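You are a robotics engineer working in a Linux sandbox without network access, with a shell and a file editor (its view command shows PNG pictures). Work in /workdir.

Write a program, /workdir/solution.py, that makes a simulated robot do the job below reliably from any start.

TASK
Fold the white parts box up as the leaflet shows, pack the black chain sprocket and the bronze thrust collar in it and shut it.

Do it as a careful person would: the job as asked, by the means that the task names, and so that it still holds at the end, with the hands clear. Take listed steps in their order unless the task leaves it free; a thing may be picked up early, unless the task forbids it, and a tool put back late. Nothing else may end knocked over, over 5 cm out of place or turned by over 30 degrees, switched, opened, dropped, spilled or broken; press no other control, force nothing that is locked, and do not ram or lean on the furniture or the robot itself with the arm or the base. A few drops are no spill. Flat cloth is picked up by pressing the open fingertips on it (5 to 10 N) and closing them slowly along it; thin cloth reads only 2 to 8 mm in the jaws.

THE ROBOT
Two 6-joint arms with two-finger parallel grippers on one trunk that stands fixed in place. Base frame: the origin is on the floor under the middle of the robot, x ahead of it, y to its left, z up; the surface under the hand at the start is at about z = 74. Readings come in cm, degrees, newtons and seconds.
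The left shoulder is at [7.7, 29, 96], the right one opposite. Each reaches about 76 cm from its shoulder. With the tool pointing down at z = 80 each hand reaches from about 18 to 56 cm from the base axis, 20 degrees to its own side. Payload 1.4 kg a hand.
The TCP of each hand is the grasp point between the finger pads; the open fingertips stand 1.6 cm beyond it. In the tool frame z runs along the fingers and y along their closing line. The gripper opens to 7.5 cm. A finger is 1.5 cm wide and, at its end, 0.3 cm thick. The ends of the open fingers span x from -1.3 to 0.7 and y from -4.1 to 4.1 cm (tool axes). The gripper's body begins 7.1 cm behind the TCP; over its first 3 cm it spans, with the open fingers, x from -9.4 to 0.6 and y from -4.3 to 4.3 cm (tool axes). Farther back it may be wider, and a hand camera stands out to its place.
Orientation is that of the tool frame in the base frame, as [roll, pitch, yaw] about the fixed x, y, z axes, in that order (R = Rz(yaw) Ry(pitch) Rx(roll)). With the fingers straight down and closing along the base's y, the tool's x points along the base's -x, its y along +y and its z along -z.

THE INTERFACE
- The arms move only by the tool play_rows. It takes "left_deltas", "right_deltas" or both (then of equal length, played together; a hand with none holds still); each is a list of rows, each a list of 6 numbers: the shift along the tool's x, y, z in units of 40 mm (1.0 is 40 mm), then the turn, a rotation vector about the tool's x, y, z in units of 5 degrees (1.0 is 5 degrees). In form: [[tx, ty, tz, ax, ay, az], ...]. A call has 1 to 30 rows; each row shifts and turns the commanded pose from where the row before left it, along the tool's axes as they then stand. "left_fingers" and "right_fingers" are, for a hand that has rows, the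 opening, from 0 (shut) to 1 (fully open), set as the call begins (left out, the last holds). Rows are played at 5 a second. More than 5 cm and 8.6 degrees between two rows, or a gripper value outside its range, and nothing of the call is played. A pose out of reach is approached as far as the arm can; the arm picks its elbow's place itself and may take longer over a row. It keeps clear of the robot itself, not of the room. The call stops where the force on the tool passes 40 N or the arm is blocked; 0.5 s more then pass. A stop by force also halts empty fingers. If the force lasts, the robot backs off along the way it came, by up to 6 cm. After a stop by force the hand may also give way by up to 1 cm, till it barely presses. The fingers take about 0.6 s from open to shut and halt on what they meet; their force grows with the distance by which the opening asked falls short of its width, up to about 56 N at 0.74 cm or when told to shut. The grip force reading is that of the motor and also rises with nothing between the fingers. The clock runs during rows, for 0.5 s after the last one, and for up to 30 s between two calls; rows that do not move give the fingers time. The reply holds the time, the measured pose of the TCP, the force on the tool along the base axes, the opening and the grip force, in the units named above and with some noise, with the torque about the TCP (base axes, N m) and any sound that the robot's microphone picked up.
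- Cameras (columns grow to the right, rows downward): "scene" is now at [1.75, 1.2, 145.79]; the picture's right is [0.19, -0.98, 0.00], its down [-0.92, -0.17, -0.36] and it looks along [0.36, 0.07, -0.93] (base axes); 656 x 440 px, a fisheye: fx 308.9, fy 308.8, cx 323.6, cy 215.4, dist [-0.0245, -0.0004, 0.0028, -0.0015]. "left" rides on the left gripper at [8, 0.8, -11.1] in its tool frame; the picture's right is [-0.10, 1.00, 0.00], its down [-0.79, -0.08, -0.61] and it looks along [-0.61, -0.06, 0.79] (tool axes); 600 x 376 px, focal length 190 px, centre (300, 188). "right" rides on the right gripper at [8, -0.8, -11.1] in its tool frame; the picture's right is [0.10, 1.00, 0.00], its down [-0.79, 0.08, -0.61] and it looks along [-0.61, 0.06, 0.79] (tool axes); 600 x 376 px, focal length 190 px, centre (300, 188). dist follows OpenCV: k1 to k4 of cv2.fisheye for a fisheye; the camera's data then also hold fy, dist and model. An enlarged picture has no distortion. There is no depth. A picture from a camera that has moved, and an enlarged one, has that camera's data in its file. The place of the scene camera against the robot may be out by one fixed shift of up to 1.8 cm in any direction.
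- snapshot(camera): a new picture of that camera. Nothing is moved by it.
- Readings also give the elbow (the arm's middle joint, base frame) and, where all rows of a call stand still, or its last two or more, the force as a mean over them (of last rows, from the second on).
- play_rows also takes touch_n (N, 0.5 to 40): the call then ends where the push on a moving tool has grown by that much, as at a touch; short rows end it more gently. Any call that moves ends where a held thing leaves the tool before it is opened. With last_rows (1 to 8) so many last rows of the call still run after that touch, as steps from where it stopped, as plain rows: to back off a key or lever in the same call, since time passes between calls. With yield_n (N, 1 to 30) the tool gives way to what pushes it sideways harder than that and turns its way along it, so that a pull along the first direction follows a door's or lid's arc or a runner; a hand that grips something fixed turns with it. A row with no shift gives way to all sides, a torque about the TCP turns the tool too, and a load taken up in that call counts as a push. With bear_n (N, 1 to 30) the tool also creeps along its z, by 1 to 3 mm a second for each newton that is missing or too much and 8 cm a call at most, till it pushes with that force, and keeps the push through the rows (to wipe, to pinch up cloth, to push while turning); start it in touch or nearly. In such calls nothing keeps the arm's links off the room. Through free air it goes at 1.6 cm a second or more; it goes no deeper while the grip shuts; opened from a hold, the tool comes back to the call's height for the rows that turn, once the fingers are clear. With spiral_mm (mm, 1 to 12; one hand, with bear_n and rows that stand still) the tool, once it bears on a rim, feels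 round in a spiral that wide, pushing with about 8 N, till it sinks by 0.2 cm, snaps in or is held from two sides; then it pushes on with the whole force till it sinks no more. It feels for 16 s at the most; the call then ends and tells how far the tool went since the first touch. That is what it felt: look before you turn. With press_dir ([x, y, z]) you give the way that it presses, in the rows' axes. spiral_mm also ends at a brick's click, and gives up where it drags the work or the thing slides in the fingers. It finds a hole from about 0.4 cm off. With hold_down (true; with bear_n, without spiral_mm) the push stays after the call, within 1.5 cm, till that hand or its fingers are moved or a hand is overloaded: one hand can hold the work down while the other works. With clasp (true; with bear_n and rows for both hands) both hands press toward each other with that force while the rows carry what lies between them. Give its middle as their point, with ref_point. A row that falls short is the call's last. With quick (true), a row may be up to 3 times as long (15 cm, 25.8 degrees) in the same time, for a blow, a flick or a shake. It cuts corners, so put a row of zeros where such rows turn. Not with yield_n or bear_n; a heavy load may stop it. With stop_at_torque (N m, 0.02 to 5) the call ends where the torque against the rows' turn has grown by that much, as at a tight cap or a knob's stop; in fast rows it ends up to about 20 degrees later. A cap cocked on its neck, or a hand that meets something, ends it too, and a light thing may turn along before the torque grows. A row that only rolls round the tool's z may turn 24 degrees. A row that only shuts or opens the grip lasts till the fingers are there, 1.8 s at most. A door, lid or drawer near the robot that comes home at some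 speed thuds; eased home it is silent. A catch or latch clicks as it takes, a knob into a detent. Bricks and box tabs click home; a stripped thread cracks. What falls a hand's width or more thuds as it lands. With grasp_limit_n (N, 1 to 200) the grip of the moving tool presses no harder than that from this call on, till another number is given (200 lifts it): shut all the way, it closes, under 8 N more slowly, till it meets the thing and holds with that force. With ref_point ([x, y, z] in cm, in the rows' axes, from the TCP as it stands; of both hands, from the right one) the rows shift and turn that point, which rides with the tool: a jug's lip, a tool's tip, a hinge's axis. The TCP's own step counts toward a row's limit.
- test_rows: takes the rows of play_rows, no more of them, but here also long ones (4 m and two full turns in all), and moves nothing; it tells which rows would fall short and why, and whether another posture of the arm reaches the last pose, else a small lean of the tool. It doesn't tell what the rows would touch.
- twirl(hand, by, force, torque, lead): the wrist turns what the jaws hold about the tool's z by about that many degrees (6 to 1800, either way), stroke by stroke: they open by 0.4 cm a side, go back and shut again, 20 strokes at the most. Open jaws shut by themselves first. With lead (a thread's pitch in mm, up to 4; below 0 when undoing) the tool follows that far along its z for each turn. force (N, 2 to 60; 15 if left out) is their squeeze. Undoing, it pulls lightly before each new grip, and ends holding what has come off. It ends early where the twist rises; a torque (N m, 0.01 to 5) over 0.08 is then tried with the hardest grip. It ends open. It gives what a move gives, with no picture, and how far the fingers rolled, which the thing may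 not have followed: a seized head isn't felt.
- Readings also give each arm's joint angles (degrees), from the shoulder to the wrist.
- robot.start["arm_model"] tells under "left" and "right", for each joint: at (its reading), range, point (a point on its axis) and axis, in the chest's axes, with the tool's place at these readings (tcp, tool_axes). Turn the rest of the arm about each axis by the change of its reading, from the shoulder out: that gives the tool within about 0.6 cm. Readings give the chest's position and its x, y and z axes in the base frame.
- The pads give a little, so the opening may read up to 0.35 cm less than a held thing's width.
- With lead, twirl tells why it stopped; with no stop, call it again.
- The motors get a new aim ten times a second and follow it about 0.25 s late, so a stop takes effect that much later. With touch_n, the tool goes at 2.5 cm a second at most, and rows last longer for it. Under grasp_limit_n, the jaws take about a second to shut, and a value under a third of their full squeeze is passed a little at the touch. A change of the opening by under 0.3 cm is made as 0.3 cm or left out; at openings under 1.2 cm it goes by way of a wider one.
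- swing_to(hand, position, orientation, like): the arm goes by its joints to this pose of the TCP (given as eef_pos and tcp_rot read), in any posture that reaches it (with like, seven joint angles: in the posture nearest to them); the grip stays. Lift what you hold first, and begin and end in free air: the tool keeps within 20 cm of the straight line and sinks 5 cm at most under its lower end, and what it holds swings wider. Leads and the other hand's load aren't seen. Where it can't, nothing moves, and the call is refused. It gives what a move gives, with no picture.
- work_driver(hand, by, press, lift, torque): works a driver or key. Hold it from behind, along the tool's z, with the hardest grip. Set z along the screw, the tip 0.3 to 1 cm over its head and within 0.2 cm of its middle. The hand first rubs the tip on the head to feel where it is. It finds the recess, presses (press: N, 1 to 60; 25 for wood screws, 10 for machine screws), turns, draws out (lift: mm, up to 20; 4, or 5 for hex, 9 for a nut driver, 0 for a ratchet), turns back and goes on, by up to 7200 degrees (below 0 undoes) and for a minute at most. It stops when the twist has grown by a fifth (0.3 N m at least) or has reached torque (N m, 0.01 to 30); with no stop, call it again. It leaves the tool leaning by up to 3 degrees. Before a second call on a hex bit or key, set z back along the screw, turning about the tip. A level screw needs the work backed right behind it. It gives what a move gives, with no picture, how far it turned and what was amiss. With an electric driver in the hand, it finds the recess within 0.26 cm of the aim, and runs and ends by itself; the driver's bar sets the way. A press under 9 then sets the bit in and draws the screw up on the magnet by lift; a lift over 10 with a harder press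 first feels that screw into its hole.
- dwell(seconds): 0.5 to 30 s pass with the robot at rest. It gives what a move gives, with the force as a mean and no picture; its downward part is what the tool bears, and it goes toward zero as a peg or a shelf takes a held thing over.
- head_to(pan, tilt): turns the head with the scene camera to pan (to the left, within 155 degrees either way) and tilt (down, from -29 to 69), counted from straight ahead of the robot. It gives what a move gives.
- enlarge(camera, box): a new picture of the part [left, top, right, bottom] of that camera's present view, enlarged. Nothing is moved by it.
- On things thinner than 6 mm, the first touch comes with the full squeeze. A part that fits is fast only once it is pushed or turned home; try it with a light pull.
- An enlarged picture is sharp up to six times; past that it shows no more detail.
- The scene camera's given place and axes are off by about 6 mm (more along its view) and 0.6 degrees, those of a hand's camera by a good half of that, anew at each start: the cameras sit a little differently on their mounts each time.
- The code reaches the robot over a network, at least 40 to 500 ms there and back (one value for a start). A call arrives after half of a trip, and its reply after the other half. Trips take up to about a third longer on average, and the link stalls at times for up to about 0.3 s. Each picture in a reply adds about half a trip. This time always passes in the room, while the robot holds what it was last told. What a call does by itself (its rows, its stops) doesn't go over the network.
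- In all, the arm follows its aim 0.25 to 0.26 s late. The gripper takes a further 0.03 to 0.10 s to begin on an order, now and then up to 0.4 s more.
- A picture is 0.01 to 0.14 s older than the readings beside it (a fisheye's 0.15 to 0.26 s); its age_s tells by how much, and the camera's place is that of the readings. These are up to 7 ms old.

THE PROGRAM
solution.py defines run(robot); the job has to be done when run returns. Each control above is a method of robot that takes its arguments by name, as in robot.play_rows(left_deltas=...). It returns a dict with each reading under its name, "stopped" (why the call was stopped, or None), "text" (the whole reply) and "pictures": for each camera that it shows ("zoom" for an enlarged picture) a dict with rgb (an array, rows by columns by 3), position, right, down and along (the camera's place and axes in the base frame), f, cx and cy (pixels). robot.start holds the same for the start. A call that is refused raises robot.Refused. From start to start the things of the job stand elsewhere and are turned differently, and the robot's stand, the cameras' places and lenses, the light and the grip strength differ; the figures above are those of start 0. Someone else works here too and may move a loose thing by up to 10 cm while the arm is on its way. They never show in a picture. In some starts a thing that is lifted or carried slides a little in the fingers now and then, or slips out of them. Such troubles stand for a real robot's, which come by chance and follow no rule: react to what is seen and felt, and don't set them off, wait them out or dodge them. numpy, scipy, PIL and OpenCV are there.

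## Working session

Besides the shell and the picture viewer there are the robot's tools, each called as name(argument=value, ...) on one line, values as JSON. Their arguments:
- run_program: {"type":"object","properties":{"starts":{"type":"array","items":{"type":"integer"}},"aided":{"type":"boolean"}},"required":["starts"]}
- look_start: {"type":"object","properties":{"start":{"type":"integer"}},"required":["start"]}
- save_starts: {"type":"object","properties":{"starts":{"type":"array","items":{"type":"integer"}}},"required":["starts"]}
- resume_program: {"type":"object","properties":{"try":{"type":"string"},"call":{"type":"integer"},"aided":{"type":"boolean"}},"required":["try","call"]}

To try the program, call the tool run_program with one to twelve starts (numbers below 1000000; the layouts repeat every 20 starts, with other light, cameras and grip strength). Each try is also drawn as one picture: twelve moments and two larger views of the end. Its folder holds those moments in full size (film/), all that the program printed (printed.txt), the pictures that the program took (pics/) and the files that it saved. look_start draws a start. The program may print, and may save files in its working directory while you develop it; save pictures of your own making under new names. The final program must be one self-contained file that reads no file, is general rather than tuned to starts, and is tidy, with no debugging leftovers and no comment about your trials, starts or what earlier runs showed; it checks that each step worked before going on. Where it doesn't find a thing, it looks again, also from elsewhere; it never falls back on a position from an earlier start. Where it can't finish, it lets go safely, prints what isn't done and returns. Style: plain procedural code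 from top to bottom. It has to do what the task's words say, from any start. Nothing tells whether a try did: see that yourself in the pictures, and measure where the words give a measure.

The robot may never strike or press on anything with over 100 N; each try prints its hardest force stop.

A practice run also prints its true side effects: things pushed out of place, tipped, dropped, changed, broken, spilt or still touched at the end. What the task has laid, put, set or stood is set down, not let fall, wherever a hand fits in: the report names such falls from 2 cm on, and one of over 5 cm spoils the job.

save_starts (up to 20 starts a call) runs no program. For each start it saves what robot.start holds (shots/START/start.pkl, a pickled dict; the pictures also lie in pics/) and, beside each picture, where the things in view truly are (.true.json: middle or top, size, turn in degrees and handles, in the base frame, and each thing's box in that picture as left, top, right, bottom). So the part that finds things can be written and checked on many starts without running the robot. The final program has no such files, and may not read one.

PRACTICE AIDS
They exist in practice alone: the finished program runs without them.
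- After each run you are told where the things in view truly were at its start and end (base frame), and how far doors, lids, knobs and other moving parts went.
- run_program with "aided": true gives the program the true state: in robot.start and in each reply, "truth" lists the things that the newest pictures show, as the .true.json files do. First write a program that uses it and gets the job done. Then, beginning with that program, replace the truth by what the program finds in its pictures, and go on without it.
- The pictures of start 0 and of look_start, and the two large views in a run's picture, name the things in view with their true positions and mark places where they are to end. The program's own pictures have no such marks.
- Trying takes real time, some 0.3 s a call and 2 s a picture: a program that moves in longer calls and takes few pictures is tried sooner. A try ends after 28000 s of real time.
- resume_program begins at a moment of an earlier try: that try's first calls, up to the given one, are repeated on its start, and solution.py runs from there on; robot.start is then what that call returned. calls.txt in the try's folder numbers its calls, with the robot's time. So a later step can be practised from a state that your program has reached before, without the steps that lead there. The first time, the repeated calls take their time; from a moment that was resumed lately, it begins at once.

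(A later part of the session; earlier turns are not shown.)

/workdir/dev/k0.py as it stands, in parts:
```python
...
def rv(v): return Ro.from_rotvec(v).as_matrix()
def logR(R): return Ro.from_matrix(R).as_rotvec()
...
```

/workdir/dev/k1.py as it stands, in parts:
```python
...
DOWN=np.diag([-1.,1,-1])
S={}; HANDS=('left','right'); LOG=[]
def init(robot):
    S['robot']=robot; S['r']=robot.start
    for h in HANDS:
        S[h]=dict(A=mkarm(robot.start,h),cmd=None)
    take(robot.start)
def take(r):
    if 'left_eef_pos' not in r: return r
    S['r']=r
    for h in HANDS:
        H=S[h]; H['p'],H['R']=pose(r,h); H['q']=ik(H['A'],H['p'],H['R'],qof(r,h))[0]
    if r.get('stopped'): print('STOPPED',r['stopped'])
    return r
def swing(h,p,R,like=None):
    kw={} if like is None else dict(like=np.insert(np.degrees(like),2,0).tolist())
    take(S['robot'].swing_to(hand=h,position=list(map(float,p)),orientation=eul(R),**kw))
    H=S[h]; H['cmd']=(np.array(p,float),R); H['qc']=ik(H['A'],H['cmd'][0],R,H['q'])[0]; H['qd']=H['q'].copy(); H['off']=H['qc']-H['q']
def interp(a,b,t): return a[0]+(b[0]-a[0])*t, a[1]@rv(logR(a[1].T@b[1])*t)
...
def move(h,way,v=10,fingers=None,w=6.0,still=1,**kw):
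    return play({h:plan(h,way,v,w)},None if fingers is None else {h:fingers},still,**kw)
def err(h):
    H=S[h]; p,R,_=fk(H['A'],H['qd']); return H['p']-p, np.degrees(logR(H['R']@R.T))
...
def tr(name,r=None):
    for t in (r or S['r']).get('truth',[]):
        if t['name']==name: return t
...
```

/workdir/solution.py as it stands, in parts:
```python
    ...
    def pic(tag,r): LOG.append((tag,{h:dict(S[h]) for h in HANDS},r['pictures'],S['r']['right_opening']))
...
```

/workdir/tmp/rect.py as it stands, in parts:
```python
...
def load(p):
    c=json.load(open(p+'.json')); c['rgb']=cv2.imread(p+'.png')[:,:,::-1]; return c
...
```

```bash
cd /workdir; cat > dev/v0.py <<'E'
import cv2
from scipy.ndimage import map_coordinates
def camera(pic):
    R=Ro.from_matrix(np.array([pic['right'],pic['down'],pic['along']],float).T).as_matrix()
    return dict(p=np.array(pic['position'],float),R=R,f=pic['f'],fy=pic.get('fy',pic['f']),c=np.array([pic['cx'],pic['cy']])-0.5,dist=pic.get('dist'),rgb=pic['rgb'])
def pix(c,X):
    x,y,z=np.moveaxis(X,-1,0)
    if c['dist'] is not None:
        r=np.maximum(np.hypot(x,y),1e-9); t=np.arctan2(r,z); k=c['dist']
        s=t*(1+k[0]*t**2+k[1]*t**4+k[2]*t**6+k[3]*t**8)/r
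    else: s=1/np.maximum(z,0.5)
    return np.stack([c['f']*x*s,c['fy']*y*s],-1)+c['c']
def project(c,P): return pix(c,(np.asarray(P,float)-c['p'])@c['R'])
def sample(img,q): return map_coordinates(img,[q[...,1],q[...,0]],order=1,mode='nearest')
HALF=[(0,32.2),(5.56,32.2),(6.74,27.58),(7.3,27.58),(7.3,26.86),(11.9,25.05),(11.9,19.0),(10.57,16.43),(9.23,14.77),(8.14,14.04),(7.25,13.84),None,
      (8,13.35),(11.98,13.35),(12.98,11.33),(12.98,7.4),None,(13.17,7.3),(13.17,-7.3),None,(12.98,-7.4),(12.98,-11.33),(11.98,-13.35),(8,-13.35),None,(7.42,-13.4),(7.1,-19.2),(5.9,-19.2),None,(5.8,-19.5),(2.5,-19.5),None,(2.4,-19.2),(0,-19.2)]
def outline(step=0.5):
    P=[];N=[]
    for a,b in zip(HALF,HALF[1:]):
        if a is None or b is None: continue
        a=np.array(a,float);b=np.array(b,float);L=np.linalg.norm(b-a)
        if L<1: continue
        n=max(1,int(L/step)); d=(b-a)/L
        for t in (np.arange(n)+0.8)/(n+0.6):
            for s in (1,-1):
                p=a+(b-a)*t;P.append([s*p[0],p[1],0.3]);N.append([-s*d[1],d[0],0])
    return np.array(P),np.array(N)
def own_mask(q,opening=0):
    x,y=q[...,0]-300,q[...,1]
    return (y>150)&(np.abs(x)<np.interp(y,[150,200,240,275,376],[12,38,70,125,135])+opening*9)
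def fit_pose(c,Rb,pb,P,N,ranges,hidden=None,prior=(1.5,0.08)):
    """Rb,pb: the model in the camera's axes."""
    g=cv2.GaussianBlur(c['rgb'][:,:,2].astype(np.float32),(0,0),0.6); Hh,Ww=g.shape; R0,p0=Rb,pb
    for rg in ranges:
        X=P@Rb.T+pb; q=pix(c,X); t=pix(c,X+np.cross(N,[0,0,1])@Rb.T*0.05)-q; n=np.c_[t[:,1],-t[:,0]]; n/=np.linalg.norm(n,axis=1)[:,None]+1e-9
        n*=np.sign(((pix(c,X+N@Rb.T*0.05)-q)*n).sum(1))[:,None]
        w=max(2,int(rg/2)); s=np.arange(-2*rg-w,2*rg+w+1)*0.5
        pr=np.log(sample(g,q[:,None]+n[:,None]*s[None,:,None])+8)
        ker=np.r_[np.ones(w),0,-np.ones(w)]/w
        d=np.lib.stride_tricks.sliding_window_view(np.exp(pr),2*w+1,axis=1)@ker; ss=s[w:-w]
        j=np.clip((d*(1-0.3*(ss/rg)**2)).argmax(1),1,len(ss)-2); i=np.arange(len(j))
        a,b,e=d[i,j-1],d[i,j],d[i,j+1]; off=ss[j]+0.5*np.clip(0.5*(a-e)/np.minimum(a-2*b+e,-1e-6),-1,1)
        seen=(X[:,2]>2)&(q[:,0]>3)&(q[:,0]<Ww-4)&(q[:,1]>3)&(q[:,1]<Hh-4)
        if hidden is not None: seen&=~hidden(q)
        ok=seen&(b>10); tgt=q+n*off[:,None]
        for it in range(5):
            X=P@Rb.T+pb; q=pix(c,X); r=((tgt-q)*n).sum(1)
            G=np.stack([((pix(c,X+0.01*e_)-q)*n).sum(1)/0.01 for e_ in np.eye(3)],1)
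            J=np.c_[G,np.cross(X-pb,G)]; sc=max(0.4,rg*0.5*0.7**it); wt=ok/(1+(r/sc)**2)**2/sc**2
            Pm=np.diag([prior[0]**-2]*3+[prior[1]**-2]*3)*10
            dx=np.linalg.solve((J.T*wt)@J+Pm,(J.T*wt)@r+Pm@np.r_[p0-pb,logR(R0@Rb.T)])
            pb=pb+dx[:3];Rb=rv(dx[3:])@Rb
    good=ok&(np.abs(r)<0.8)
    return Rb,pb,good,seen,r
E
cat > tmp/an4.py <<'E'
exec(open('dev/k0.py').read()); exec(open('dev/v0.py').read())
am,ch,L=pickle.load(open('runs/006_start1/log.pkl','rb'))
P,N=outline(); ims=[]
for tag,H,pics,op in L[4:]:
    c=camera(pics[tag]);H=H[tag]; B=np.array([43.1,10.2,74.0])
    Rb,pb,good,seen,r=fit_pose(c,c['R'].T,(B-c['p'])@c['R'],P,N,(24,16,10,6,3,2),own_mask)
    Rc=Rb.T; pc=B-Rb.T@pb
    dR=Rc@c['R'].T; tip=H['p']+1.6*H['R'][:,2]; tt=pc+dR@(tip-c['p'])
    print(tag,good.sum(),seen.sum(),np.std(r[good]).round(2),'q',np.degrees(H['q']).round(),'tip err',tt-tip,'rot err(tool)',np.degrees(H['R'].T@logR(dR)))
    im=c['rgb'][:,:,::-1].copy()
    for q,g,s in zip(pix(c,P@Rb.T+pb),good,seen):
        if s: cv2.circle(im,tuple(np.round(q).astype(int)),1,(0,200,0) if g else (0,0,255),-1)
    ims.append(im)
cv2.imwrite('tmp/a.png',np.vstack([np.hstack(ims[i:i+2]) for i in (0,2)]))
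E
python3 tmp/an4.py
```

```text
right 134 134 0.08 q [ 50.  49.  54.  84. 108. -15.] tip err [-0.46  1.37 -0.55] rot err(tool) [ 0.47 -3.12 -1.58]
right 161 162 0.1 q [ 46.  44.  65.  73. 104.  -6.] tip err [-0.12  1.19 -0.37] rot err(tool) [-0.13 -3.54 -1.23]
left 130 130 0.12 q [ 34.  52.  47.  83.  97. -29.] tip err [-0.11  0.35 -0.07] rot err(tool) [0.08 2.15 1.09]
left 124 124 0.1 q [ 38.  42.  74.  63. 103. -41.] tip err [0.1  0.82 0.11] rot err(tool) [0.65 2.31 0.9 ]
left 222 222 0.11 q [21. 33. 91. 64. 82. 12.] tip err [-0.02  0.4   0.1 ] rot err(tool) [-1.46  1.41  0.19]
left 147 147 0.1 q [ 22.  42.  62.  75.  88. -23.] tip err [-0.11  0.43 -0.  ] rot err(tool) [-0.16  1.83  0.47]
left 167 167 0.12 q [ 23.  38.  73.  74.  94. -20.] tip err [-0.04  0.16  0.22] rot err(tool) [-0.21  1.68  0.96]
left 151 151 0.11 q [ 39.  46.  73.  76. 100.  -8.] tip err [0.33 0.51 0.29] rot err(tool) [-0.89  1.85  0.53]
left 141 141 0.1 q [ 29.  38.  86.  51. 101.  -3.] tip err [-0.03  0.51  0.06] rot err(tool) [-0.77  1.82  0.84]
left 231 231 0.1 q [18. 31. 93. 53. 90. 15.] tip err [-0.21  0.3   0.1 ] rot err(tool) [-1.27  1.57  0.43]
```

View /workdir/tmp/a.png

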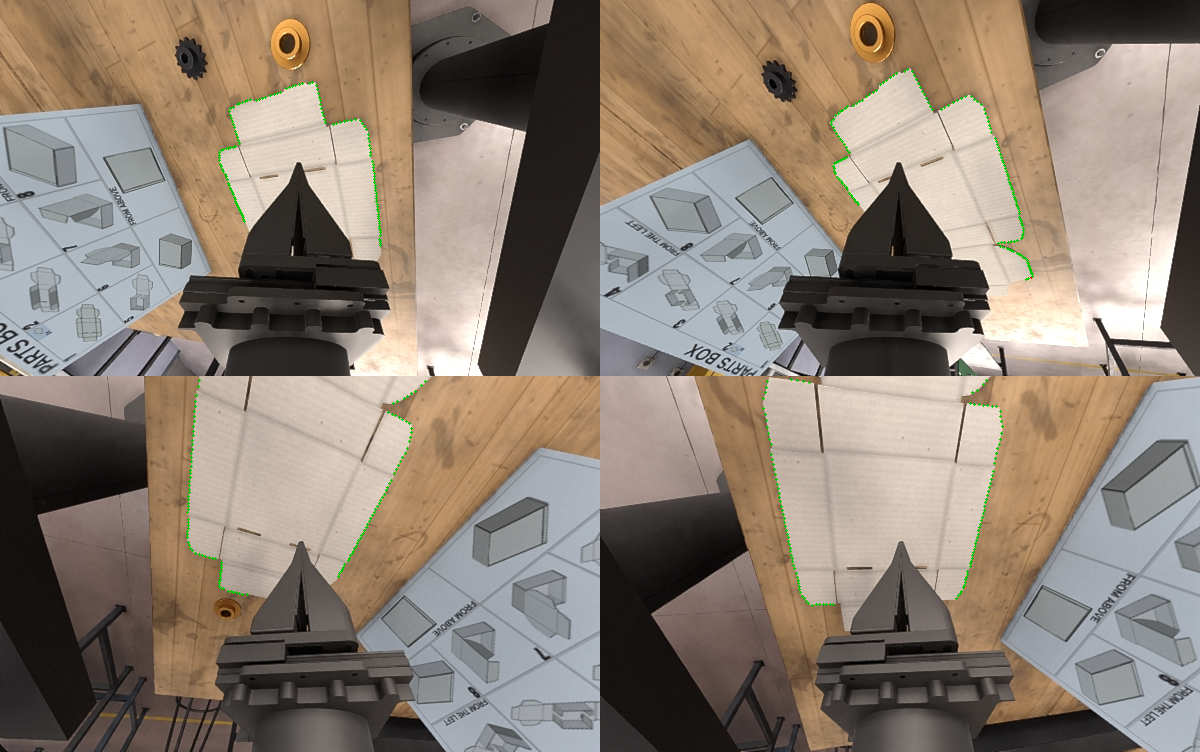

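```bash
cd /workdir; cat > dev/x0.py <<'E'
TIP=np.array([0.6,0,1.6])
def rz(d): return rv([0,0,np.radians(d)])
def boxpose():
    b=tr('white parts box'); s=tr('white parts box front wall') or tr('white parts box back wall')
    if b is None: return S['box']
    S['box']=(np.array([b['centre'][0],b['centre'][1],74.0]),rz(b['yaw'])); return S['box']
def angles():
    d={t['name'][16:]:t['now'] for t in S['r'].get('truth',[]) if 'now' in t}
    b=tr('white parts box')
    return ' '.join(f"{''.join(w[0] for w in k.split()) if k not in('lid','lid flap') else k}={v:.0f}" for k,v in sorted(d.items()) if abs(v)>0.7)+(f" box={b['centre']},{b['yaw']},{b['tilt']}" if b else '')
def orient(head,tilt=0,lean=0):
    """camera side toward `head` (deg, box frame); top leans by tilt toward the camera side and by lean toward head+90."""
    return rz(head+180)@rv([np.radians(lean),0,0])@rv([0,-np.radians(tilt),0])@DOWN
def look(h,ranges=(24,16,10,6,3,2),sel=None):
    r=S['robot'].snapshot(camera=h); S['r']['truth']=r['truth']; c=camera(r['pictures'][h]); H=S[h]; B,RB=boxpose(); P,N=outline()
    if sel is not None: k=sel(P);P=P[k];N=N[k]
    dR,dp=H.get('fix',(np.eye(3),np.zeros(3))); tip=H['p']+H['R']@TIP
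    Rc=dR@c['R']; pc=tip+dp+dR@(c['p']-tip)
    Rb,pb,good,seen,res=fit_pose(c,Rc.T@RB,(B-pc)@Rc,P,N,ranges,lambda q:own_mask(q,S['r'][h+'_opening']))
    Rc=RB@Rb.T; pc=B-Rc@pb; dR=Rc@c['R'].T; dp=pc+dR@(tip-c['p'])-tip
    H['fix']=(dR,dp); print(' look',h,good.sum(),seen.sum(),dp,np.degrees(logR(dR)))
def want(h,p,R,tip=TIP):
    B,RB=S['box']; dR,dp=S[h].get('fix',(np.eye(3),np.zeros(3)))
    Rw=RB@R; pw=B+RB@np.array(p,float)+Rw@(TIP-tip); Rr=dR.T@Rw
    return pw-dp-Rr@TIP,Rr
def where(h,tip=TIP):
    B,RB=S['box']; H=S[h]; dR,dp=H.get('fix',(np.eye(3),np.zeros(3)))
    return RB.T@(H['p']+H['R']@TIP+dp+dR@H['R']@(tip-TIP)-B)
def go(h,pts,R,v=8,tip=TIP,tag=None,**kw):
    if np.ndim(pts)==1: pts=[pts]
    r=move(h,[want(h,p,R[i] if isinstance(R,list) else R,tip) for i,p in enumerate(pts)],v,**kw)
    if tag is not None: print(tag,h,np.array(pts[-1],float),'at',where(h,tip),'F',r[h+'_force'],angles())
    return r
def shot(box=None,cen=(0,0,3),size=110):
    if 'scene' not in S: S['scene']=camera(S['robot'].snapshot(camera='scene')['pictures']['scene'])
    B,RB=S['box']; q=project(S['scene'],B+RB@np.array(cen,float))
    r=S['robot'].enlarge(camera='scene',box=[int(q[0]-size/2),int(q[1]-size/2),int(q[0]+size/2),int(q[1]+size/2)]); return r
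def begin(robot):
    init(robot)
    for h,y in (('left',35),('right',-35)): swing(h,[30,y,97],DOWN)
    take(robot.head_to(pan=10,tilt=62)); r=robot.snapshot(camera='scene'); S['scene']=camera(r['pictures']['scene']); S['r']['truth']=r['truth']; boxpose()
E
cat > b.sh <<'E'
#!/bin/bash
cd /workdir; cat dev/k0.py dev/k1.py dev/v0.py dev/x0.py - > solution.py
E
chmod +x b.sh; ./b.sh <<'E'
def run(robot):
    begin(robot)
    RL=orient(90,25); RR=orient(-90,25)
    go('left',[0,9,8],RL,fingers=0,v=15); look('left'); go('left',[0,9,2],RL,tag='l'); look('left')
    go('left',[0,9,-1.5],RL,tag='press',v=4)
    go('right',[-14.5,-4,8],RR,fingers=0,v=15); look('right'); go('right',[-14.5,-4,1.5],RR,tag='r'); look('right')
    for z in (0.5,0,-0.3): go('right',[-14.5,-4,z],RR,tag='down',v=3)
    look('right')
    for u in (-13.5,-12.8,-12.2): go('right',[u,-4,-0.2],RR,tag='in',v=3)
    shot(cen=(-8,0,3))
    for a in (5,10,15,25,40,60,75,90):
        go('right',[-7.65-4.5*np.cos(np.radians(a)),-4,4.5*np.sin(np.radians(a))],RR,tag=a,v=3)
        if a in (15,60): shot(cen=(-8,0,3)); robot.snapshot(camera='right')
    for b in (90,110,130,150):
        arc=lambda A:[[-7.65-4.5*np.cos(np.radians(a)),-4,4.5*np.sin(np.radians(a))] for a in A]
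        go('right',arc(np.linspace(80,b,5)),RR,tag=b,v=3)
        go('right',arc(np.linspace(b,80,5))+[[-13,-4,5]],RR,tag='back',v=5)
        take(robot.dwell(seconds=5)); print(angles())
    shot(cen=(-8,0,3))
E
```

```text
(no output)
```

run_program(starts=[19], aided=true)

```text
start 19: the program ran to its end; ended at 97 s after 46 calls; force stops 0; side effects: order box back is still touched; picture: runs/007_start19/film.png
truly, at the start (base frame, cm): white parts box middle [33.8, 5.4, 74.1], turned -4.0 degrees; black chain sprocket middle [60.6, -13.6, 74.8], turned 154.0 degrees; white parts box inside top [33.8, 5.5, 74.3], turned -4.0 degrees; bronze thrust collar middle [48.9, -15.0, 74.8], turned 38.0 degrees; white parts box back wall middle [34.6, 15.8, 74.1], turned to -0.0 degrees (shut 90.0, open 0.0); white parts box left side middle [23.4, 6.1, 74.1], turned to -0.0 degrees (shut 90.0, open 0.0); white parts box left back ear middle [24.2, 16.3, 74.1], turned to 0.0 degrees (shut 90.0, open 0.0); white parts box right side middle [44.2, 4.6, 74.1], turned to -0.0 degrees (shut 90.0, open 0.0); white parts box front wall middle [33.1, -5.0, 74.1], turned to -0.0 degrees (shut 90.0, open 0.0); white parts box right back ear middle [44.9, 14.8, 74.1], turned to 0.0 degrees (shut 90.0, open 0.0); white parts box left front ear middle [22.7, -4.1, 74.1], turned to -0.0 degrees (shut 90.0, open 0.0); white parts box wall top middle [32.8, -8.1, 74.1], turned to -0.0 degrees (shut 90.0, open 0.0); white parts box lid middle [35.3, 25.6, 74.1], turned to 0.0 degrees (shut 90.0, open 0.0); white parts box inner wall middle [32.6, -11.2, 74.1], turned to -0.0 degrees (shut 90.0, open 0.0); white parts box left lid wing middle [26.0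, 26.6, 74.1], turned to 0.0 degrees (shut 90.0, open 0.0); white parts box right front ear middle [43.5, -5.6, 74.1], turned to -0.0 degrees (shut 90.0, open 0.0)
truly, at the end (base frame, cm): white parts box middle [34.2, 5.0, 74.1], turned -4.0 degrees; black chain sprocket middle [60.6, -13.6, 74.8], turned 154.0 degrees; white parts box inside top [34.2, 5.1, 74.3], turned -4.0 degrees; bronze thrust collar middle [48.9, -15.0, 74.8], turned 38.0 degrees; white parts box back wall middle [34.8, 15.4, 74.1], turned to -0.0 degrees (shut 90.0, open 0.0); white parts box left front ear middle [23.1, -4.6, 74.2], turned to -0.0 degrees (shut 90.0, open 0.0); white parts box right back ear middle [45.2, 14.5, 74.2], turned to 0.0 degrees (shut 90.0, open 0.0); white parts box left back ear middle [24.4, 15.9, 74.2], turned to 0.0 degrees (shut 90.0, open 0.0); white parts box lid middle [35.5, 25.3, 74.2], turned to 0.0 degrees (shut 90.0, open 0.0); white parts box left side middle [23.8, 5.7, 74.2], turned to 0.0 degrees (shut 90.0, open 0.0); white parts box right side middle [44.5, 4.3, 74.2], turned to 0.0 degrees (shut 90.0, open 0.0); white parts box right lid wing middle [44.8, 25.0, 74.2], turned to 0.0 degrees (shut 90.0, open 0.0); white parts box left lid wing middle [26.2, 26.2, 74.2], turned to 0.0 degrees (shut 90.0, open 0.0); white parts box front wall middle [33.5, -5.4, 74.2], turned to -0.0 degrees (shut 90.0, open 0.0); white parts box wall top middle [33.3, -8.5, 74.2], turned to 0.0 degrees (shut 90.0, open 0.0); white parts box inner wall middle [33.1, -11.6, 74.2], turned to 0.0 degrees (shut 90.0, open 0.0)
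truly, parts that move: white parts box back wall turns from 90 (shut) to 0 (open) degrees: -0 at the start, -0 to -0 on the way, -0 at the end; white parts box left side turns from 90 (shut) to 0 (open) degrees: -0 at the start, -0 to -0 on the way, 0 at the end; white parts box left back ear turns from 90 (shut) to 0 (open) degrees: 0 at the start, 0 to 0 on the way, 0 at the end; white parts box right side turns from 90 (shut) to 0 (open) degrees: -0 at the start, -0 to -0 on the way, 0 at the end; white parts box front wall turns from 90 (shut) to 0 (open) degrees: -0 at the start, -0 to -0 on the way, -0 at the end; white parts box right back ear turns from 90 (shut) to 0 (open) degrees: 0 at the start, 0 to 0 on the way, 0 at the end; white parts box left front ear turns from 90 (shut) to 0 (open) degrees: -0 at the start, -0 to -0 on the way, -0 at the end; white parts box wall top turns from 90 (shut) to 0 (open) degrees: -0 at the start, -0 to -0 on the way, 0 at the end
]
down right [-14.5  -4.    0.5] at [-13.61  -9.99   2.52] F [1.2, -0.1, 2.9]  box=[33.9, 5.3, 74.1],-4.0,0
down right [-14.5  -4.    0. ] at [-13.57  -9.96   2.06] F [0.4, 0.1, 2.6]  box=[33.9, 5.3, 74.1],-4.0,0
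down right [-14.5  -4.   -0.3] at [-13.56  -9.99   1.79] F [0.6, -0.1, 2.8]  box=[33.9, 5.3, 74.1],-4.0,0
 look right 110 110 [-0.33  0.96  0.47] [ 2.38 -2.12 -0.83]
in right [-13.5  -4.   -0.2] at [-12.9  -10.39   1.57] F [-2.9, -0.9, 0.5]  box=[33.9, 5.3, 74.1],-4.0,0
in right [-12.8  -4.   -0.2] at [-12.06 -10.68   1.52] F [-2.7, -2.4, 0.4]  box=[33.9, 5.3, 74.1],-4.0,0
in right [-12.2  -4.   -0.2] at [-11.48 -10.86   1.52] F [-3.6, -3.3, 0.7]  box=[33.9, 5.3, 74.1],-4.0,0
5 right [-12.13  -4.     0.39] at [-10.86 -10.37   2.71] F [-0.7, 0.1, -3.8]  box=[33.9, 5.3, 74.1],-4.0,0
10 right [-12.08  -4.     0.78] at [-11.   -10.55   2.96] F [-1.8, 0.7, -2.7]  box=[33.9, 5.2, 74.1],-4.0,0
15 right [-12.    -4.     1.16] at [-10.74 -10.47   3.33] F [-1.1, 0.2, -3.6]  box=[33.9, 5.2, 74.1],-4.0,0
25 right [-11.73  -4.     1.9 ] at [-10.48 -10.64   4.  ] F [-0.8, 0.3, -2.8]  box=[33.9, 5.2, 74.1],-4.0,0
40 right [-11.1   -4.     2.89] at [ -9.73 -10.64   4.98] F [-1.2, 0.8, -2.8]  box=[33.9, 5.2, 74.1],-4.0,0
60 right [-9.9 -4.   3.9] at [ -8.58 -10.91   5.96] F [-1.3, 0.9, -3.1]  box=[33.9, 5.2, 74.1],-4.0,0
75 right [-8.81 -4.    4.35] at [ -7.79 -11.31   5.9 ] F [-3.3, -2.0, 0.9]  box=[33.9, 5.2, 74.1],-4.0,0
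90 right [-7.65 -4.    4.5 ] at [ -6.65 -11.55   5.96] F [-4.1, -2.9, -0.3]  box=[33.9, 5.2, 74.1],-4.0,0
90 right [-7.65 -4.    4.5 ] at [ -6.57 -11.54   6.02] F [-4.7, -2.2, 0.9]  box=[34.0, 5.2, 74.1],-4.0,0
back right [-13.  -4.   5.] at [-11.53  -9.85   7.32] F [3.9, 2.8, -0.9]  box=[34.0, 5.2, 74.1],-4.0,0
 box=[34.0, 5.1, 74.1],-4.0,0
110 right [-6.11 -4.    4.23] at [ -5.28 -12.06   5.7 ] F [-5.0, -1.9, 0.0]  box=[34.0, 5.1, 74.1],-4.0,0
back right [-13.  -4.   5.] at [-11.55  -9.77   7.45] F [3.5, 3.0, -0.3]  box=[34.0, 5.1, 74.1],-4.0,0
 box=[34.0, 5.1, 74.1],-4.0,0
130 right [-4.76 -4.    3.45] at [ -3.98 -12.36   4.79] F [-3.4, -0.4, 0.8]  box=[34.1, 5.1, 74.1],-4.0,0
back right [-13.  -4.   5.] at [-11.59  -9.87   7.41] F [3.4, 3.4, -0.3]  box=[34.1, 5.1, 74.1],-4.0,0
 box=[34.1, 5.0, 74.1],-4.0,0
150 right [-3.75 -4.    2.25] at [ -3.02 -12.74   3.64] F [-3.8, -1.8, 1.0]  box=[34.1, 5.0, 74.1],-4.0,0
back right [-13.  -4.   5.] at [-11.72  -9.99   7.42] F [2.3, 2.5, 0.2]  box=[34.1, 5.0, 74.1],-4.0,0
 box=[34.1, 5.0, 74.1],-4.0,0
```

```bash
cd /workdir; head -12 runs/007_start19/printed.txt; cat > mont.py <<'E'
import sys,glob,cv2,numpy as np
# usage: mont.py run pattern [first:last] [cols] [width]
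d=sorted(glob.glob(f'runs/{int(sys.argv[1]):03d}_*'))[0]; fs=sorted(glob.glob(f'{d}/pics/*{sys.argv[2]}*.png'),key=lambda f:int(f.split('/')[-1].split('_')[0]))
if len(sys.argv)>3: fs=eval(f'fs[{sys.argv[3]}]') if ':' in sys.argv[3] else [fs[int(i)] for i in sys.argv[3].split(',')]
cols=int(sys.argv[4]) if len(sys.argv)>4 else 3; W=int(sys.argv[5]) if len(sys.argv)>5 else 440
ims=[]
for f in fs:
    im=cv2.imread(f); im=cv2.resize(im,(W,int(W*im.shape[0]/im.shape[1])),interpolation=cv2.INTER_AREA); im=(255*(im/255.)**0.8).astype(np.uint8)
    cv2.putText(im,f.split('/')[-1][:-4],(4,14),0,.5,(0,255,255)); ims.append(im)
rows=[]
for i in range(0,len(ims),cols):
    r=ims[i:i+cols];H=max(x.shape[0] for x in r); r=[cv2.copyMakeBorder(x,0,H-x.shape[0],0,0,0) for x in r]; r+=[r[0]*0]*(cols-len(r)); rows.append(np.hstack(r))
cv2.imwrite('tmp/a.png',np.vstack(rows)); print(len(fs))
E
python3 mont.py 7 zoom 0:3
```

```text
 look left 144 144 [-0.62  0.34  0.62] [ 0.21 -2.42  7.01]
l left [0. 9. 2.] at [-0.1   9.16  1.88] F [-3.9, 0.1, 1.4]  box=[33.8, 5.4, 74.1],-4.0,0
 look left 135 136 [-0.65  0.37  0.57] [ 0.89 -2.59  6.5 ]
press left [ 0.   9.  -1.5] at [-0.2   9.16  0.55] F [-3.3, 4.5, 22.0]  box=[33.8, 5.4, 74.1],-4.0,0
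 look right 132 146 [-0.44  0.91  0.46] [ 2.34 -2.1  -0.95]
r right [-14.5  -4.    1.5] at [-13.68 -10.3    3.89] F [0.2, -1.4, 9.0]  box=[33.9, 5.3, 74.1],-4.0,0
 look right 129 129 [-0.47  0.98  0.43] [ 2.33 -2.2  -0.61]
down right [-14.5  -4.    0.5] at [-13.61  -9.99   2.52] F [1.2, -0.1, 2.9]  box=[33.9, 5.3, 74.1],-4.0,0
down right [-14.5  -4.    0. ] at [-13.57  -9.96   2.06] F [0.4, 0.1, 2.6]  box=[33.9, 5.3, 74.1],-4.0,0
down right [-14.5  -4.   -0.3] at [-13.56  -9.99   1.79] F [0.6, -0.1, 2.8]  box=[33.9, 5.3, 74.1],-4.0,0
 look right 110 110 [-0.33  0.96  0.47] [ 2.38 -2.12 -0.83]
in right [-13.5  -4.   -0.2] at [-12.9  -10.39   1.57] F [-2.9, -0.9, 0.5]  box=[33.9, 5.3, 74.1],-4.0,0
3
```

View /workdir/tmp/a.png

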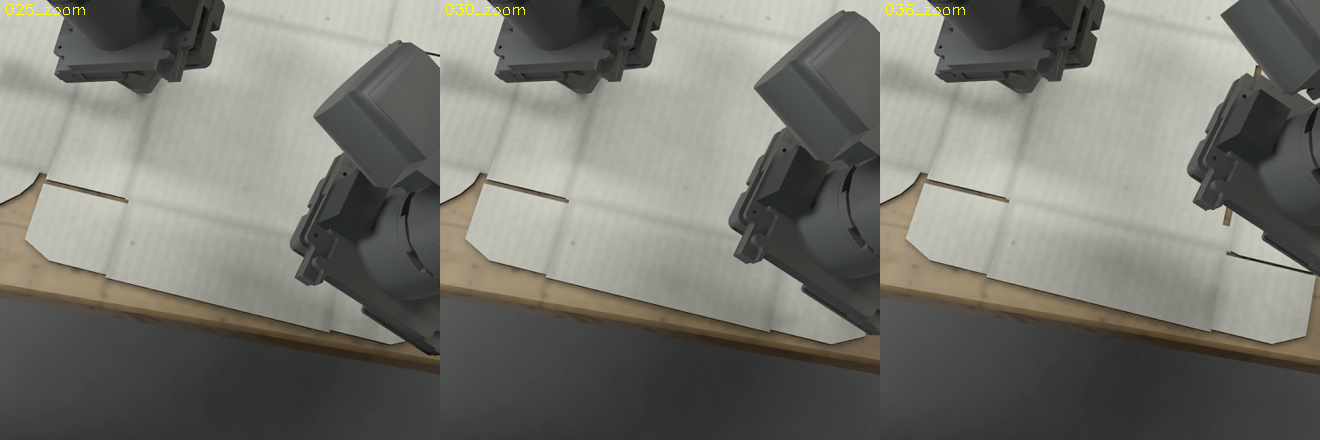

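```bash
cd /workdir; ./b.sh <<'E'
def run(robot):
    begin(robot)
    RL=orient(90,25); RR=orient(-90,25)
    go('left',[0,9,8],RL,fingers=0,v=15); look('left'); go('left',[0,9,2],RL,tag='l'); look('left')
    go('left',[0,9,-0.6],RL,tag='press',v=4)
    def txt(r): print([l for l in r['text'].split('\n') if not l.startswith(('left_','right_','chest','head'))], r['left_elbow'],r['right_elbow'],np.degrees(S['right']['q']),np.degrees(S['right']['qd']))
    txt(go('right',[-14.5,-14,8],RR,fingers=0,v=15,tag='a'))
    for v in (-12,-10,-8,-6,-4):
        H=S['right']; print(robot.test_rows(right_deltas=rows(*H['cmd'],[want('right',[-14.5,v,8],RR)]))['text'])
        txt(go('right',[-14.5,v,8],RR,tag='a'))
    robot.snapshot(camera='scene')
    txt(go('right',[-14.5,-14,8],RR,tag='a'))
E
```

```text
(no output)
```

run_program(starts=[19], aided=true)

```text
start 19: the program ran to its end; ended at 30 s after 22 calls; force stops 0; side effects: order box back is still touched; picture: runs/008_start19/film.png
truly, at the start (base frame, cm): white parts box middle [33.8, 5.4, 74.1], turned -4.0 degrees; black chain sprocket middle [60.6, -13.6, 74.8], turned 154.0 degrees; white parts box inside top [33.8, 5.5, 74.3], turned -4.0 degrees; bronze thrust collar middle [48.9, -15.0, 74.8], turned 38.0 degrees; white parts box back wall middle [34.6, 15.8, 74.1], turned to -0.0 degrees (shut 90.0, open 0.0); white parts box left side middle [23.4, 6.1, 74.1], turned to -0.0 degrees (shut 90.0, open 0.0); white parts box left back ear middle [24.2, 16.3, 74.1], turned to 0.0 degrees (shut 90.0, open 0.0); white parts box right side middle [44.2, 4.6, 74.1], turned to -0.0 degrees (shut 90.0, open 0.0); white parts box front wall middle [33.1, -5.0, 74.1], turned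 to -0.0 degrees (shut 90.0, open 0.0); white parts box right back ear middle [44.9, 14.8, 74.1], turned to 0.0 degrees (shut 90.0, open 0.0); white parts box left front ear middle [22.7, -4.1, 74.1], turned to -0.0 degrees (shut 90.0, open 0.0); white parts box wall top middle [32.8, -8.1, 74.1], turned to -0.0 degrees (shut 90.0, open 0.0); white parts box lid middle [35.3, 25.6, 74.1], turned to 0.0 degrees (shut 90.0, open 0.0); white parts box inner wall middle [32.6, -11.2, 74.1], turned to -0.0 degrees (shut 90.0, open 0.0); white parts box left lid wing middle [26.0, 26.6, 74.1], turned to 0.0 degrees (shut 90.0, open 0.0); white parts box right front ear middle [43.5, -5.6, 74.1], turned to -0.0 degrees (shut 90.0, open 0.0)
truly, at the end (base frame, cm): white parts box middle [33.9, 5.3, 74.1], turned -4.0 degrees; black chain sprocket middle [60.6, -13.6, 74.8], turned 154.0 degrees; white parts box inside top [33.9, 5.5, 74.3], turned -4.0 degrees; bronze thrust collar middle [48.9, -15.0, 74.8], turned 38.0 degrees; white parts box back wall middle [34.6, 15.7, 74.1], turned to -0.0 degrees (shut 90.0, open 0.0); white parts box right back ear middle [45.0, 14.8, 74.2], turned to 0.0 degrees (shut 90.0, open 0.0); white parts box left back ear middle [24.2, 16.3, 74.2], turned to 0.0 degrees (shut 90.0, open 0.0); white parts box lid middle [35.3, 25.6, 74.2], turned to 0.0 degrees (shut 90.0, open 0.0); white parts box right side middle [44.3, 4.6, 74.2], turned to 0.0 degrees (shut 90.0, open 0.0); white parts box left side middle [23.5, 6.0, 74.2], turned to 0.0 degrees (shut 90.0, open 0.0); white parts box right lid wing middle [44.6, 25.2, 74.2], turned to 0.0 degrees (shut 90.0, open 0.0); white parts box left lid wing middle [26.0, 26.6, 74.2],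 turned to 0.0 degrees (shut 90.0, open 0.0); white parts box left front ear middle [22.8, -4.2, 74.2], turned to -0.0 degrees (shut 90.0, open 0.0); white parts box inner wall middle [32.7, -11.2, 74.2], turned to 0.0 degrees (shut 90.0, open 0.0); white parts box wall top middle [32.9, -8.2, 74.2], turned to 0.0 degrees (shut 90.0, open 0.0); white parts box front wall middle [33.1, -5.1, 74.2], turned to -0.0 degrees (shut 90.0, open 0.0)
truly, parts that move: white parts box back wall turns from 90 (shut) to 0 (open) degrees: -0 at the start, -0 to -0 on the way, -0 at the end; white parts box left side turns from 90 (shut) to 0 (open) degrees: -0 at the start, -0 to -0 on the way, 0 at the end; white parts box left back ear turns from 90 (shut) to 0 (open) degrees: 0 at the start, 0 to 0 on the way, 0 at the end; white parts box right side turns from 90 (shut) to 0 (open) degrees: -0 at the start, -0 to -0 on the way, 0 at the end; white parts box front wall turns from 90 (shut) to 0 (open) degrees: -0 at the start, -0 to -0 on the way, -0 at the end; white parts box right back ear turns from 90 (shut) to 0 (open) degrees: 0 at the start, 0 to 0 on the way, 0 at the end; white parts box left front ear turns from 90 (shut) to 0 (open) degrees: -0 at the start, -0 to -0 on the way, -0 at the end; white parts box wall top turns from 90 (shut) to 0 (open) degrees: -0 at the start, -0 to -0 on the way, 0 at the end
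 right [-14.5 -14.    8. ] at [-11.93 -19.98  10.83] F [1.3, -0.9, 2.5]  box=[33.8, 5.3, 74.1],-4.0,0
['time_s: 18.2', "right hand out of reach, approached as far as the arm can: row 13 (row 13: the arm would meet the robot's body; short by 1.0 cm and 3.0 degrees)", "right joints allow a turn about the tool's z of: [150.0, -100.0]"] [20.5, 24.1, 118.61] [3.39, -32.5, 121.81] [ 43.84 -12.13 141.88  34.09  79.17 -20.63] [ 57.78  -5.33 145.03  17.96  78.47 -25.94]
every row is in reach
a right [-14.5 -12.    8. ] at [-11.14 -18.19  10.29] F [-2.0, -4.0, -0.9]  box=[33.8, 5.3, 74.1],-4.0,0
['time_s: 20.1', "right joints allow a turn about the tool's z of: [150.0, -100.0]"] [20.5, 24.1, 118.61] [5.09, -30.89, 122.21] [ 45.55  -7.03 139.16  31.46  79.81 -19.16] [ 59.98  -1.37 141.41  17.21  79.32 -23.86]
every row is in reach
a right [-14.5 -10.    8. ] at [-10.59 -16.37   9.97] F [-1.0, -3.6, 0.0]  box=[33.8, 5.3, 74.1],-4.0,0
['time_s: 21.9', "right joints allow a turn about the tool's z of: [140.0, -100.0]"] [20.5, 24.1, 118.61] [6.5, -29.41, 122.38] [ 47.32  -2.58 136.01  29.99  80.32 -17.54] [ 61.89   2.48 137.56  16.89  80.06 -22.08]
every row is in reach
a right [-14.5  -8.    8. ] at [-10.31 -14.73   9.87] F [-1.2, -3.6, -0.5]  box=[33.8, 5.3, 74.1],-4.0,0
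['time_s: 23.7', "right joints allow a turn about the tool's z of: [140.0, -110.0]"] [20.51, 24.22, 118.6] [7.6, -28.1, 122.39] [ 48.94   1.05 132.69  29.78  80.6  -15.91] [ 63.55   6.23 133.49  16.96  80.71 -20.53]
every row is in reach
a right [-14.5  -6.    8. ] at [ -9.72 -13.02   9.6 ] F [-1.2, -3.3, 0.4]  box=[33.8, 5.3, 74.1],-4.0,0
['time_s: 25.5', "right joints allow a turn about the tool's z of: [140.0, -110.0]"] [20.51, 24.22, 118.6] [9.0, -26.49, 122.3] [ 50.11   5.69 128.35  30.09  81.03 -14.55] [ 65.     9.89 129.19  17.38  81.29 -19.18]
every row is in reach
a right [-14.5  -4.    8. ] at [ -9.13 -11.18   9.47] F [-1.4, -3.7, -0.2]  box=[33.9, 5.3, 74.1],-4.0,0
['time_s: 27.3', "right joints allow a turn about the tool's z of: [140.0, -110.0]"] [20.51, 24.22, 118.6] [10.02, -25.0, 122.01] [ 51.13   9.6  124.16  30.27  81.09 -13.66] [ 66.29  13.49 124.68  18.12  81.8  -17.99]
a right [-14.5 -14.    8. ] at [-11.35 -19.41  11.39] F [1.6, 2.8, 0.0]  box=[33.9, 5.3, 74.1],-4.0,0
['time_s: 30.3', "right joints allow a turn about the tool's z of: [150.0, -100.0]"] [20.51, 24.22, 118.6] [3.3, -32.61, 121.8] [ 44.07 -12.67 141.07  33.67  79.59 -20.66] [ 57.78  -5.33 145.03  17.96  78.47 -25.94]
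```

```bash
cd /workdir; cat > tmp/top.py <<'E'
exec(open('dev/k0.py').read()); exec(open('dev/v0.py').read())
ims=[];s=2.6
for i in range(20):
    d=pickle.load(open(f'shots/{i}/start.pkl','rb')); c=camera(d['pictures']['scene'])
    X,Y=np.meshgrid(np.arange(100,0,-1/s),np.arange(65,-50,-1/s),indexing='ij')
    q=project(c,np.stack([X,Y,0*X+74],-1)).astype(np.float32)
    im=cv2.remap(c['rgb'],q[...,0],q[...,1],cv2.INTER_LINEAR)[:,:,::-1].copy()
    for x in (20,40,60,80): cv2.line(im,(0,int((100-x)*s)),(999,int((100-x)*s)),(0,255,255))
    for y in (-30,0,30): cv2.line(im,(int((65-y)*s),0),(int((65-y)*s),999),(0,255,255))
    cv2.putText(im,str(i),(3,20),0,.7,(0,0,255),2); ims.append(im)
cv2.imwrite('tmp/a.png',np.vstack([np.hstack(ims[r*5:r*5+5]) for r in range(4)]))
E
python3 tmp/top.py
```

```text
(no output)
```

View /workdir/tmp/a.png

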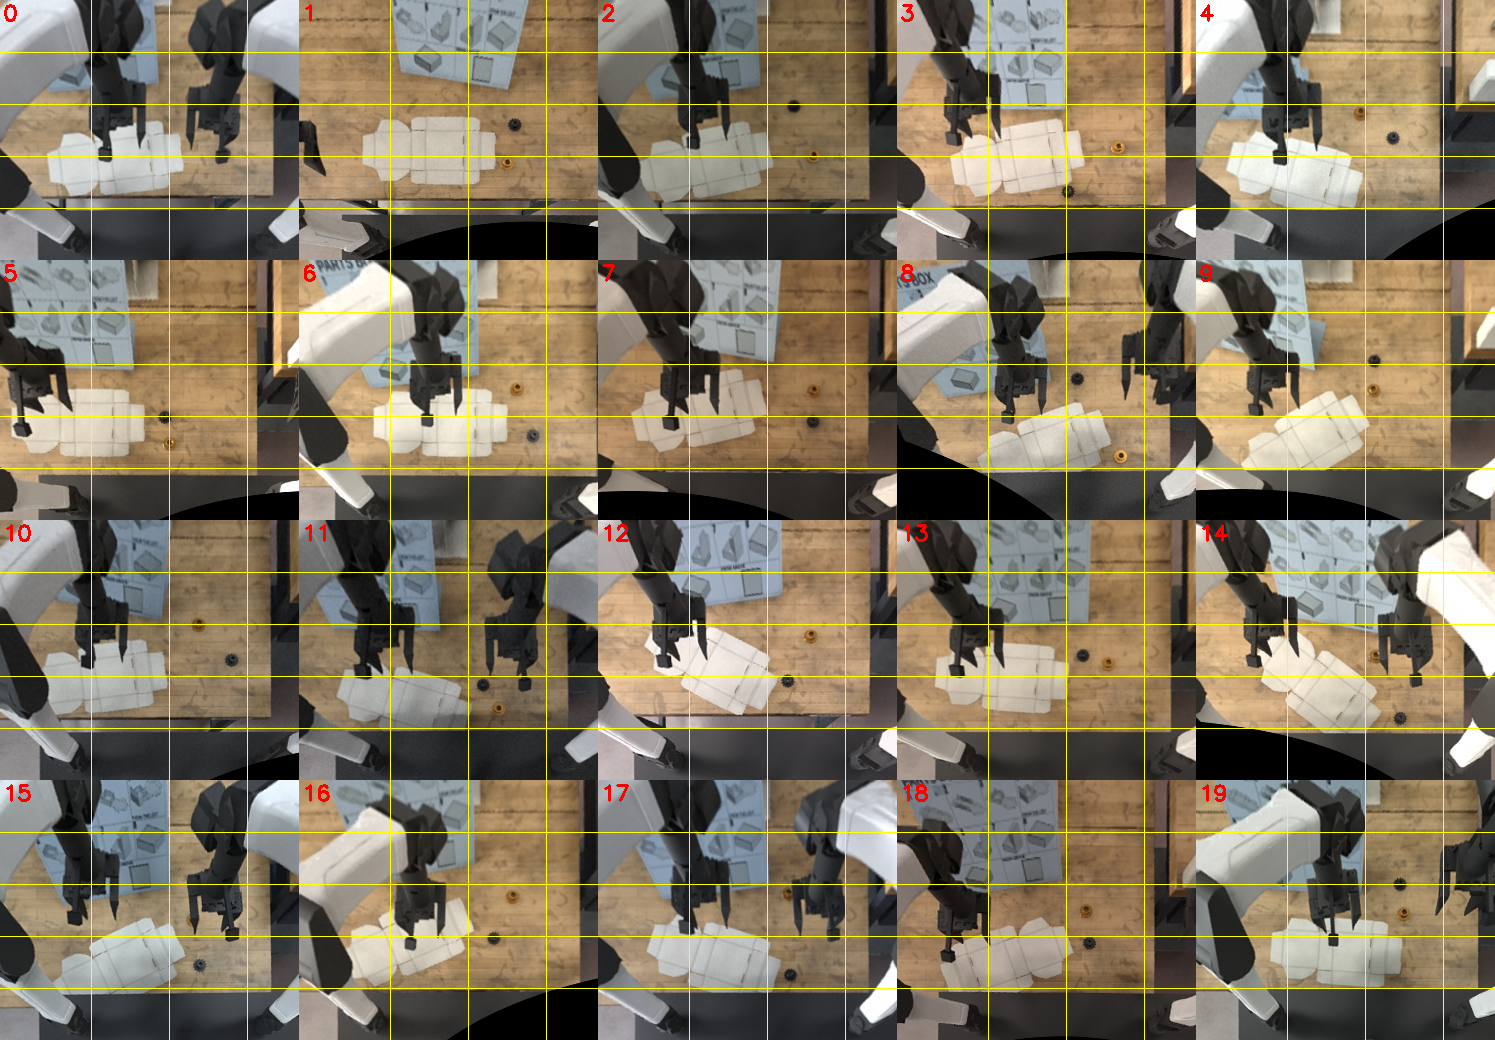

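```bash
cd /workdir; python3 - <<'E'
s=open('dev/k1.py').read()
s=s.replace("""    if r.get('stopped'): print('STOPPED',r['stopped'])
""","""    if r.get('stopped'): print('STOPPED',r['stopped'])
    for l in r['text'].split('\\n'):
        if not l.startswith(('left_','right_','chest','head','time_s','left joints','right joints')): print('  >>',l)
""")
open('dev/k1.py','w').write(s)
E
./b.sh <<'E'
def run(robot):
    begin(robot)
    RL=orient(90,25); RR=orient(-90,15)
    go('left',[0,9,8],RL,fingers=0,v=15); look('left'); go('left',[0,9,2],RL,tag='l'); look('left')
    go('left',[0,9,-0.6],RL,tag='press',v=4)
    go('right',[-14.5,-4,8],RR,fingers=0,v=15); look('right'); go('right',[-14.5,-4,1.5],RR,tag='r'); look('right')
    for z in (0.5,0,-0.3): go('right',[-14.5,-4,z],RR,tag='down',v=3)
    look('right')
    for u in (-13.5,-12.8,-12.2): go('right',[u,-4,-0.1],RR,tag='in',v=3)
    robot.snapshot(camera='right')
    for a in (5,10,15,25,40,60,75,90):
        go('right',[-7.65-4.5*np.cos(np.radians(a)),-4,4.5*np.sin(np.radians(a))],RR,tag=a,v=3)
        if a in (15,60): robot.snapshot(camera='right')
    for b in (90,110,130,150):
        arc=lambda A:[[-7.65-4.5*np.cos(np.radians(a)),-4,4.5*np.sin(np.radians(a))] for a in A]
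        go('right',arc(np.linspace(80,b,5)),RR,tag=b,v=3)
        go('right',arc(np.linspace(b,80,5))+[[-13,-4,4]],RR,tag='back',v=5)
        take(robot.dwell(seconds=5)); print(angles())
    shot(cen=(-8,0,3))
E
```

```text
(no output)
```

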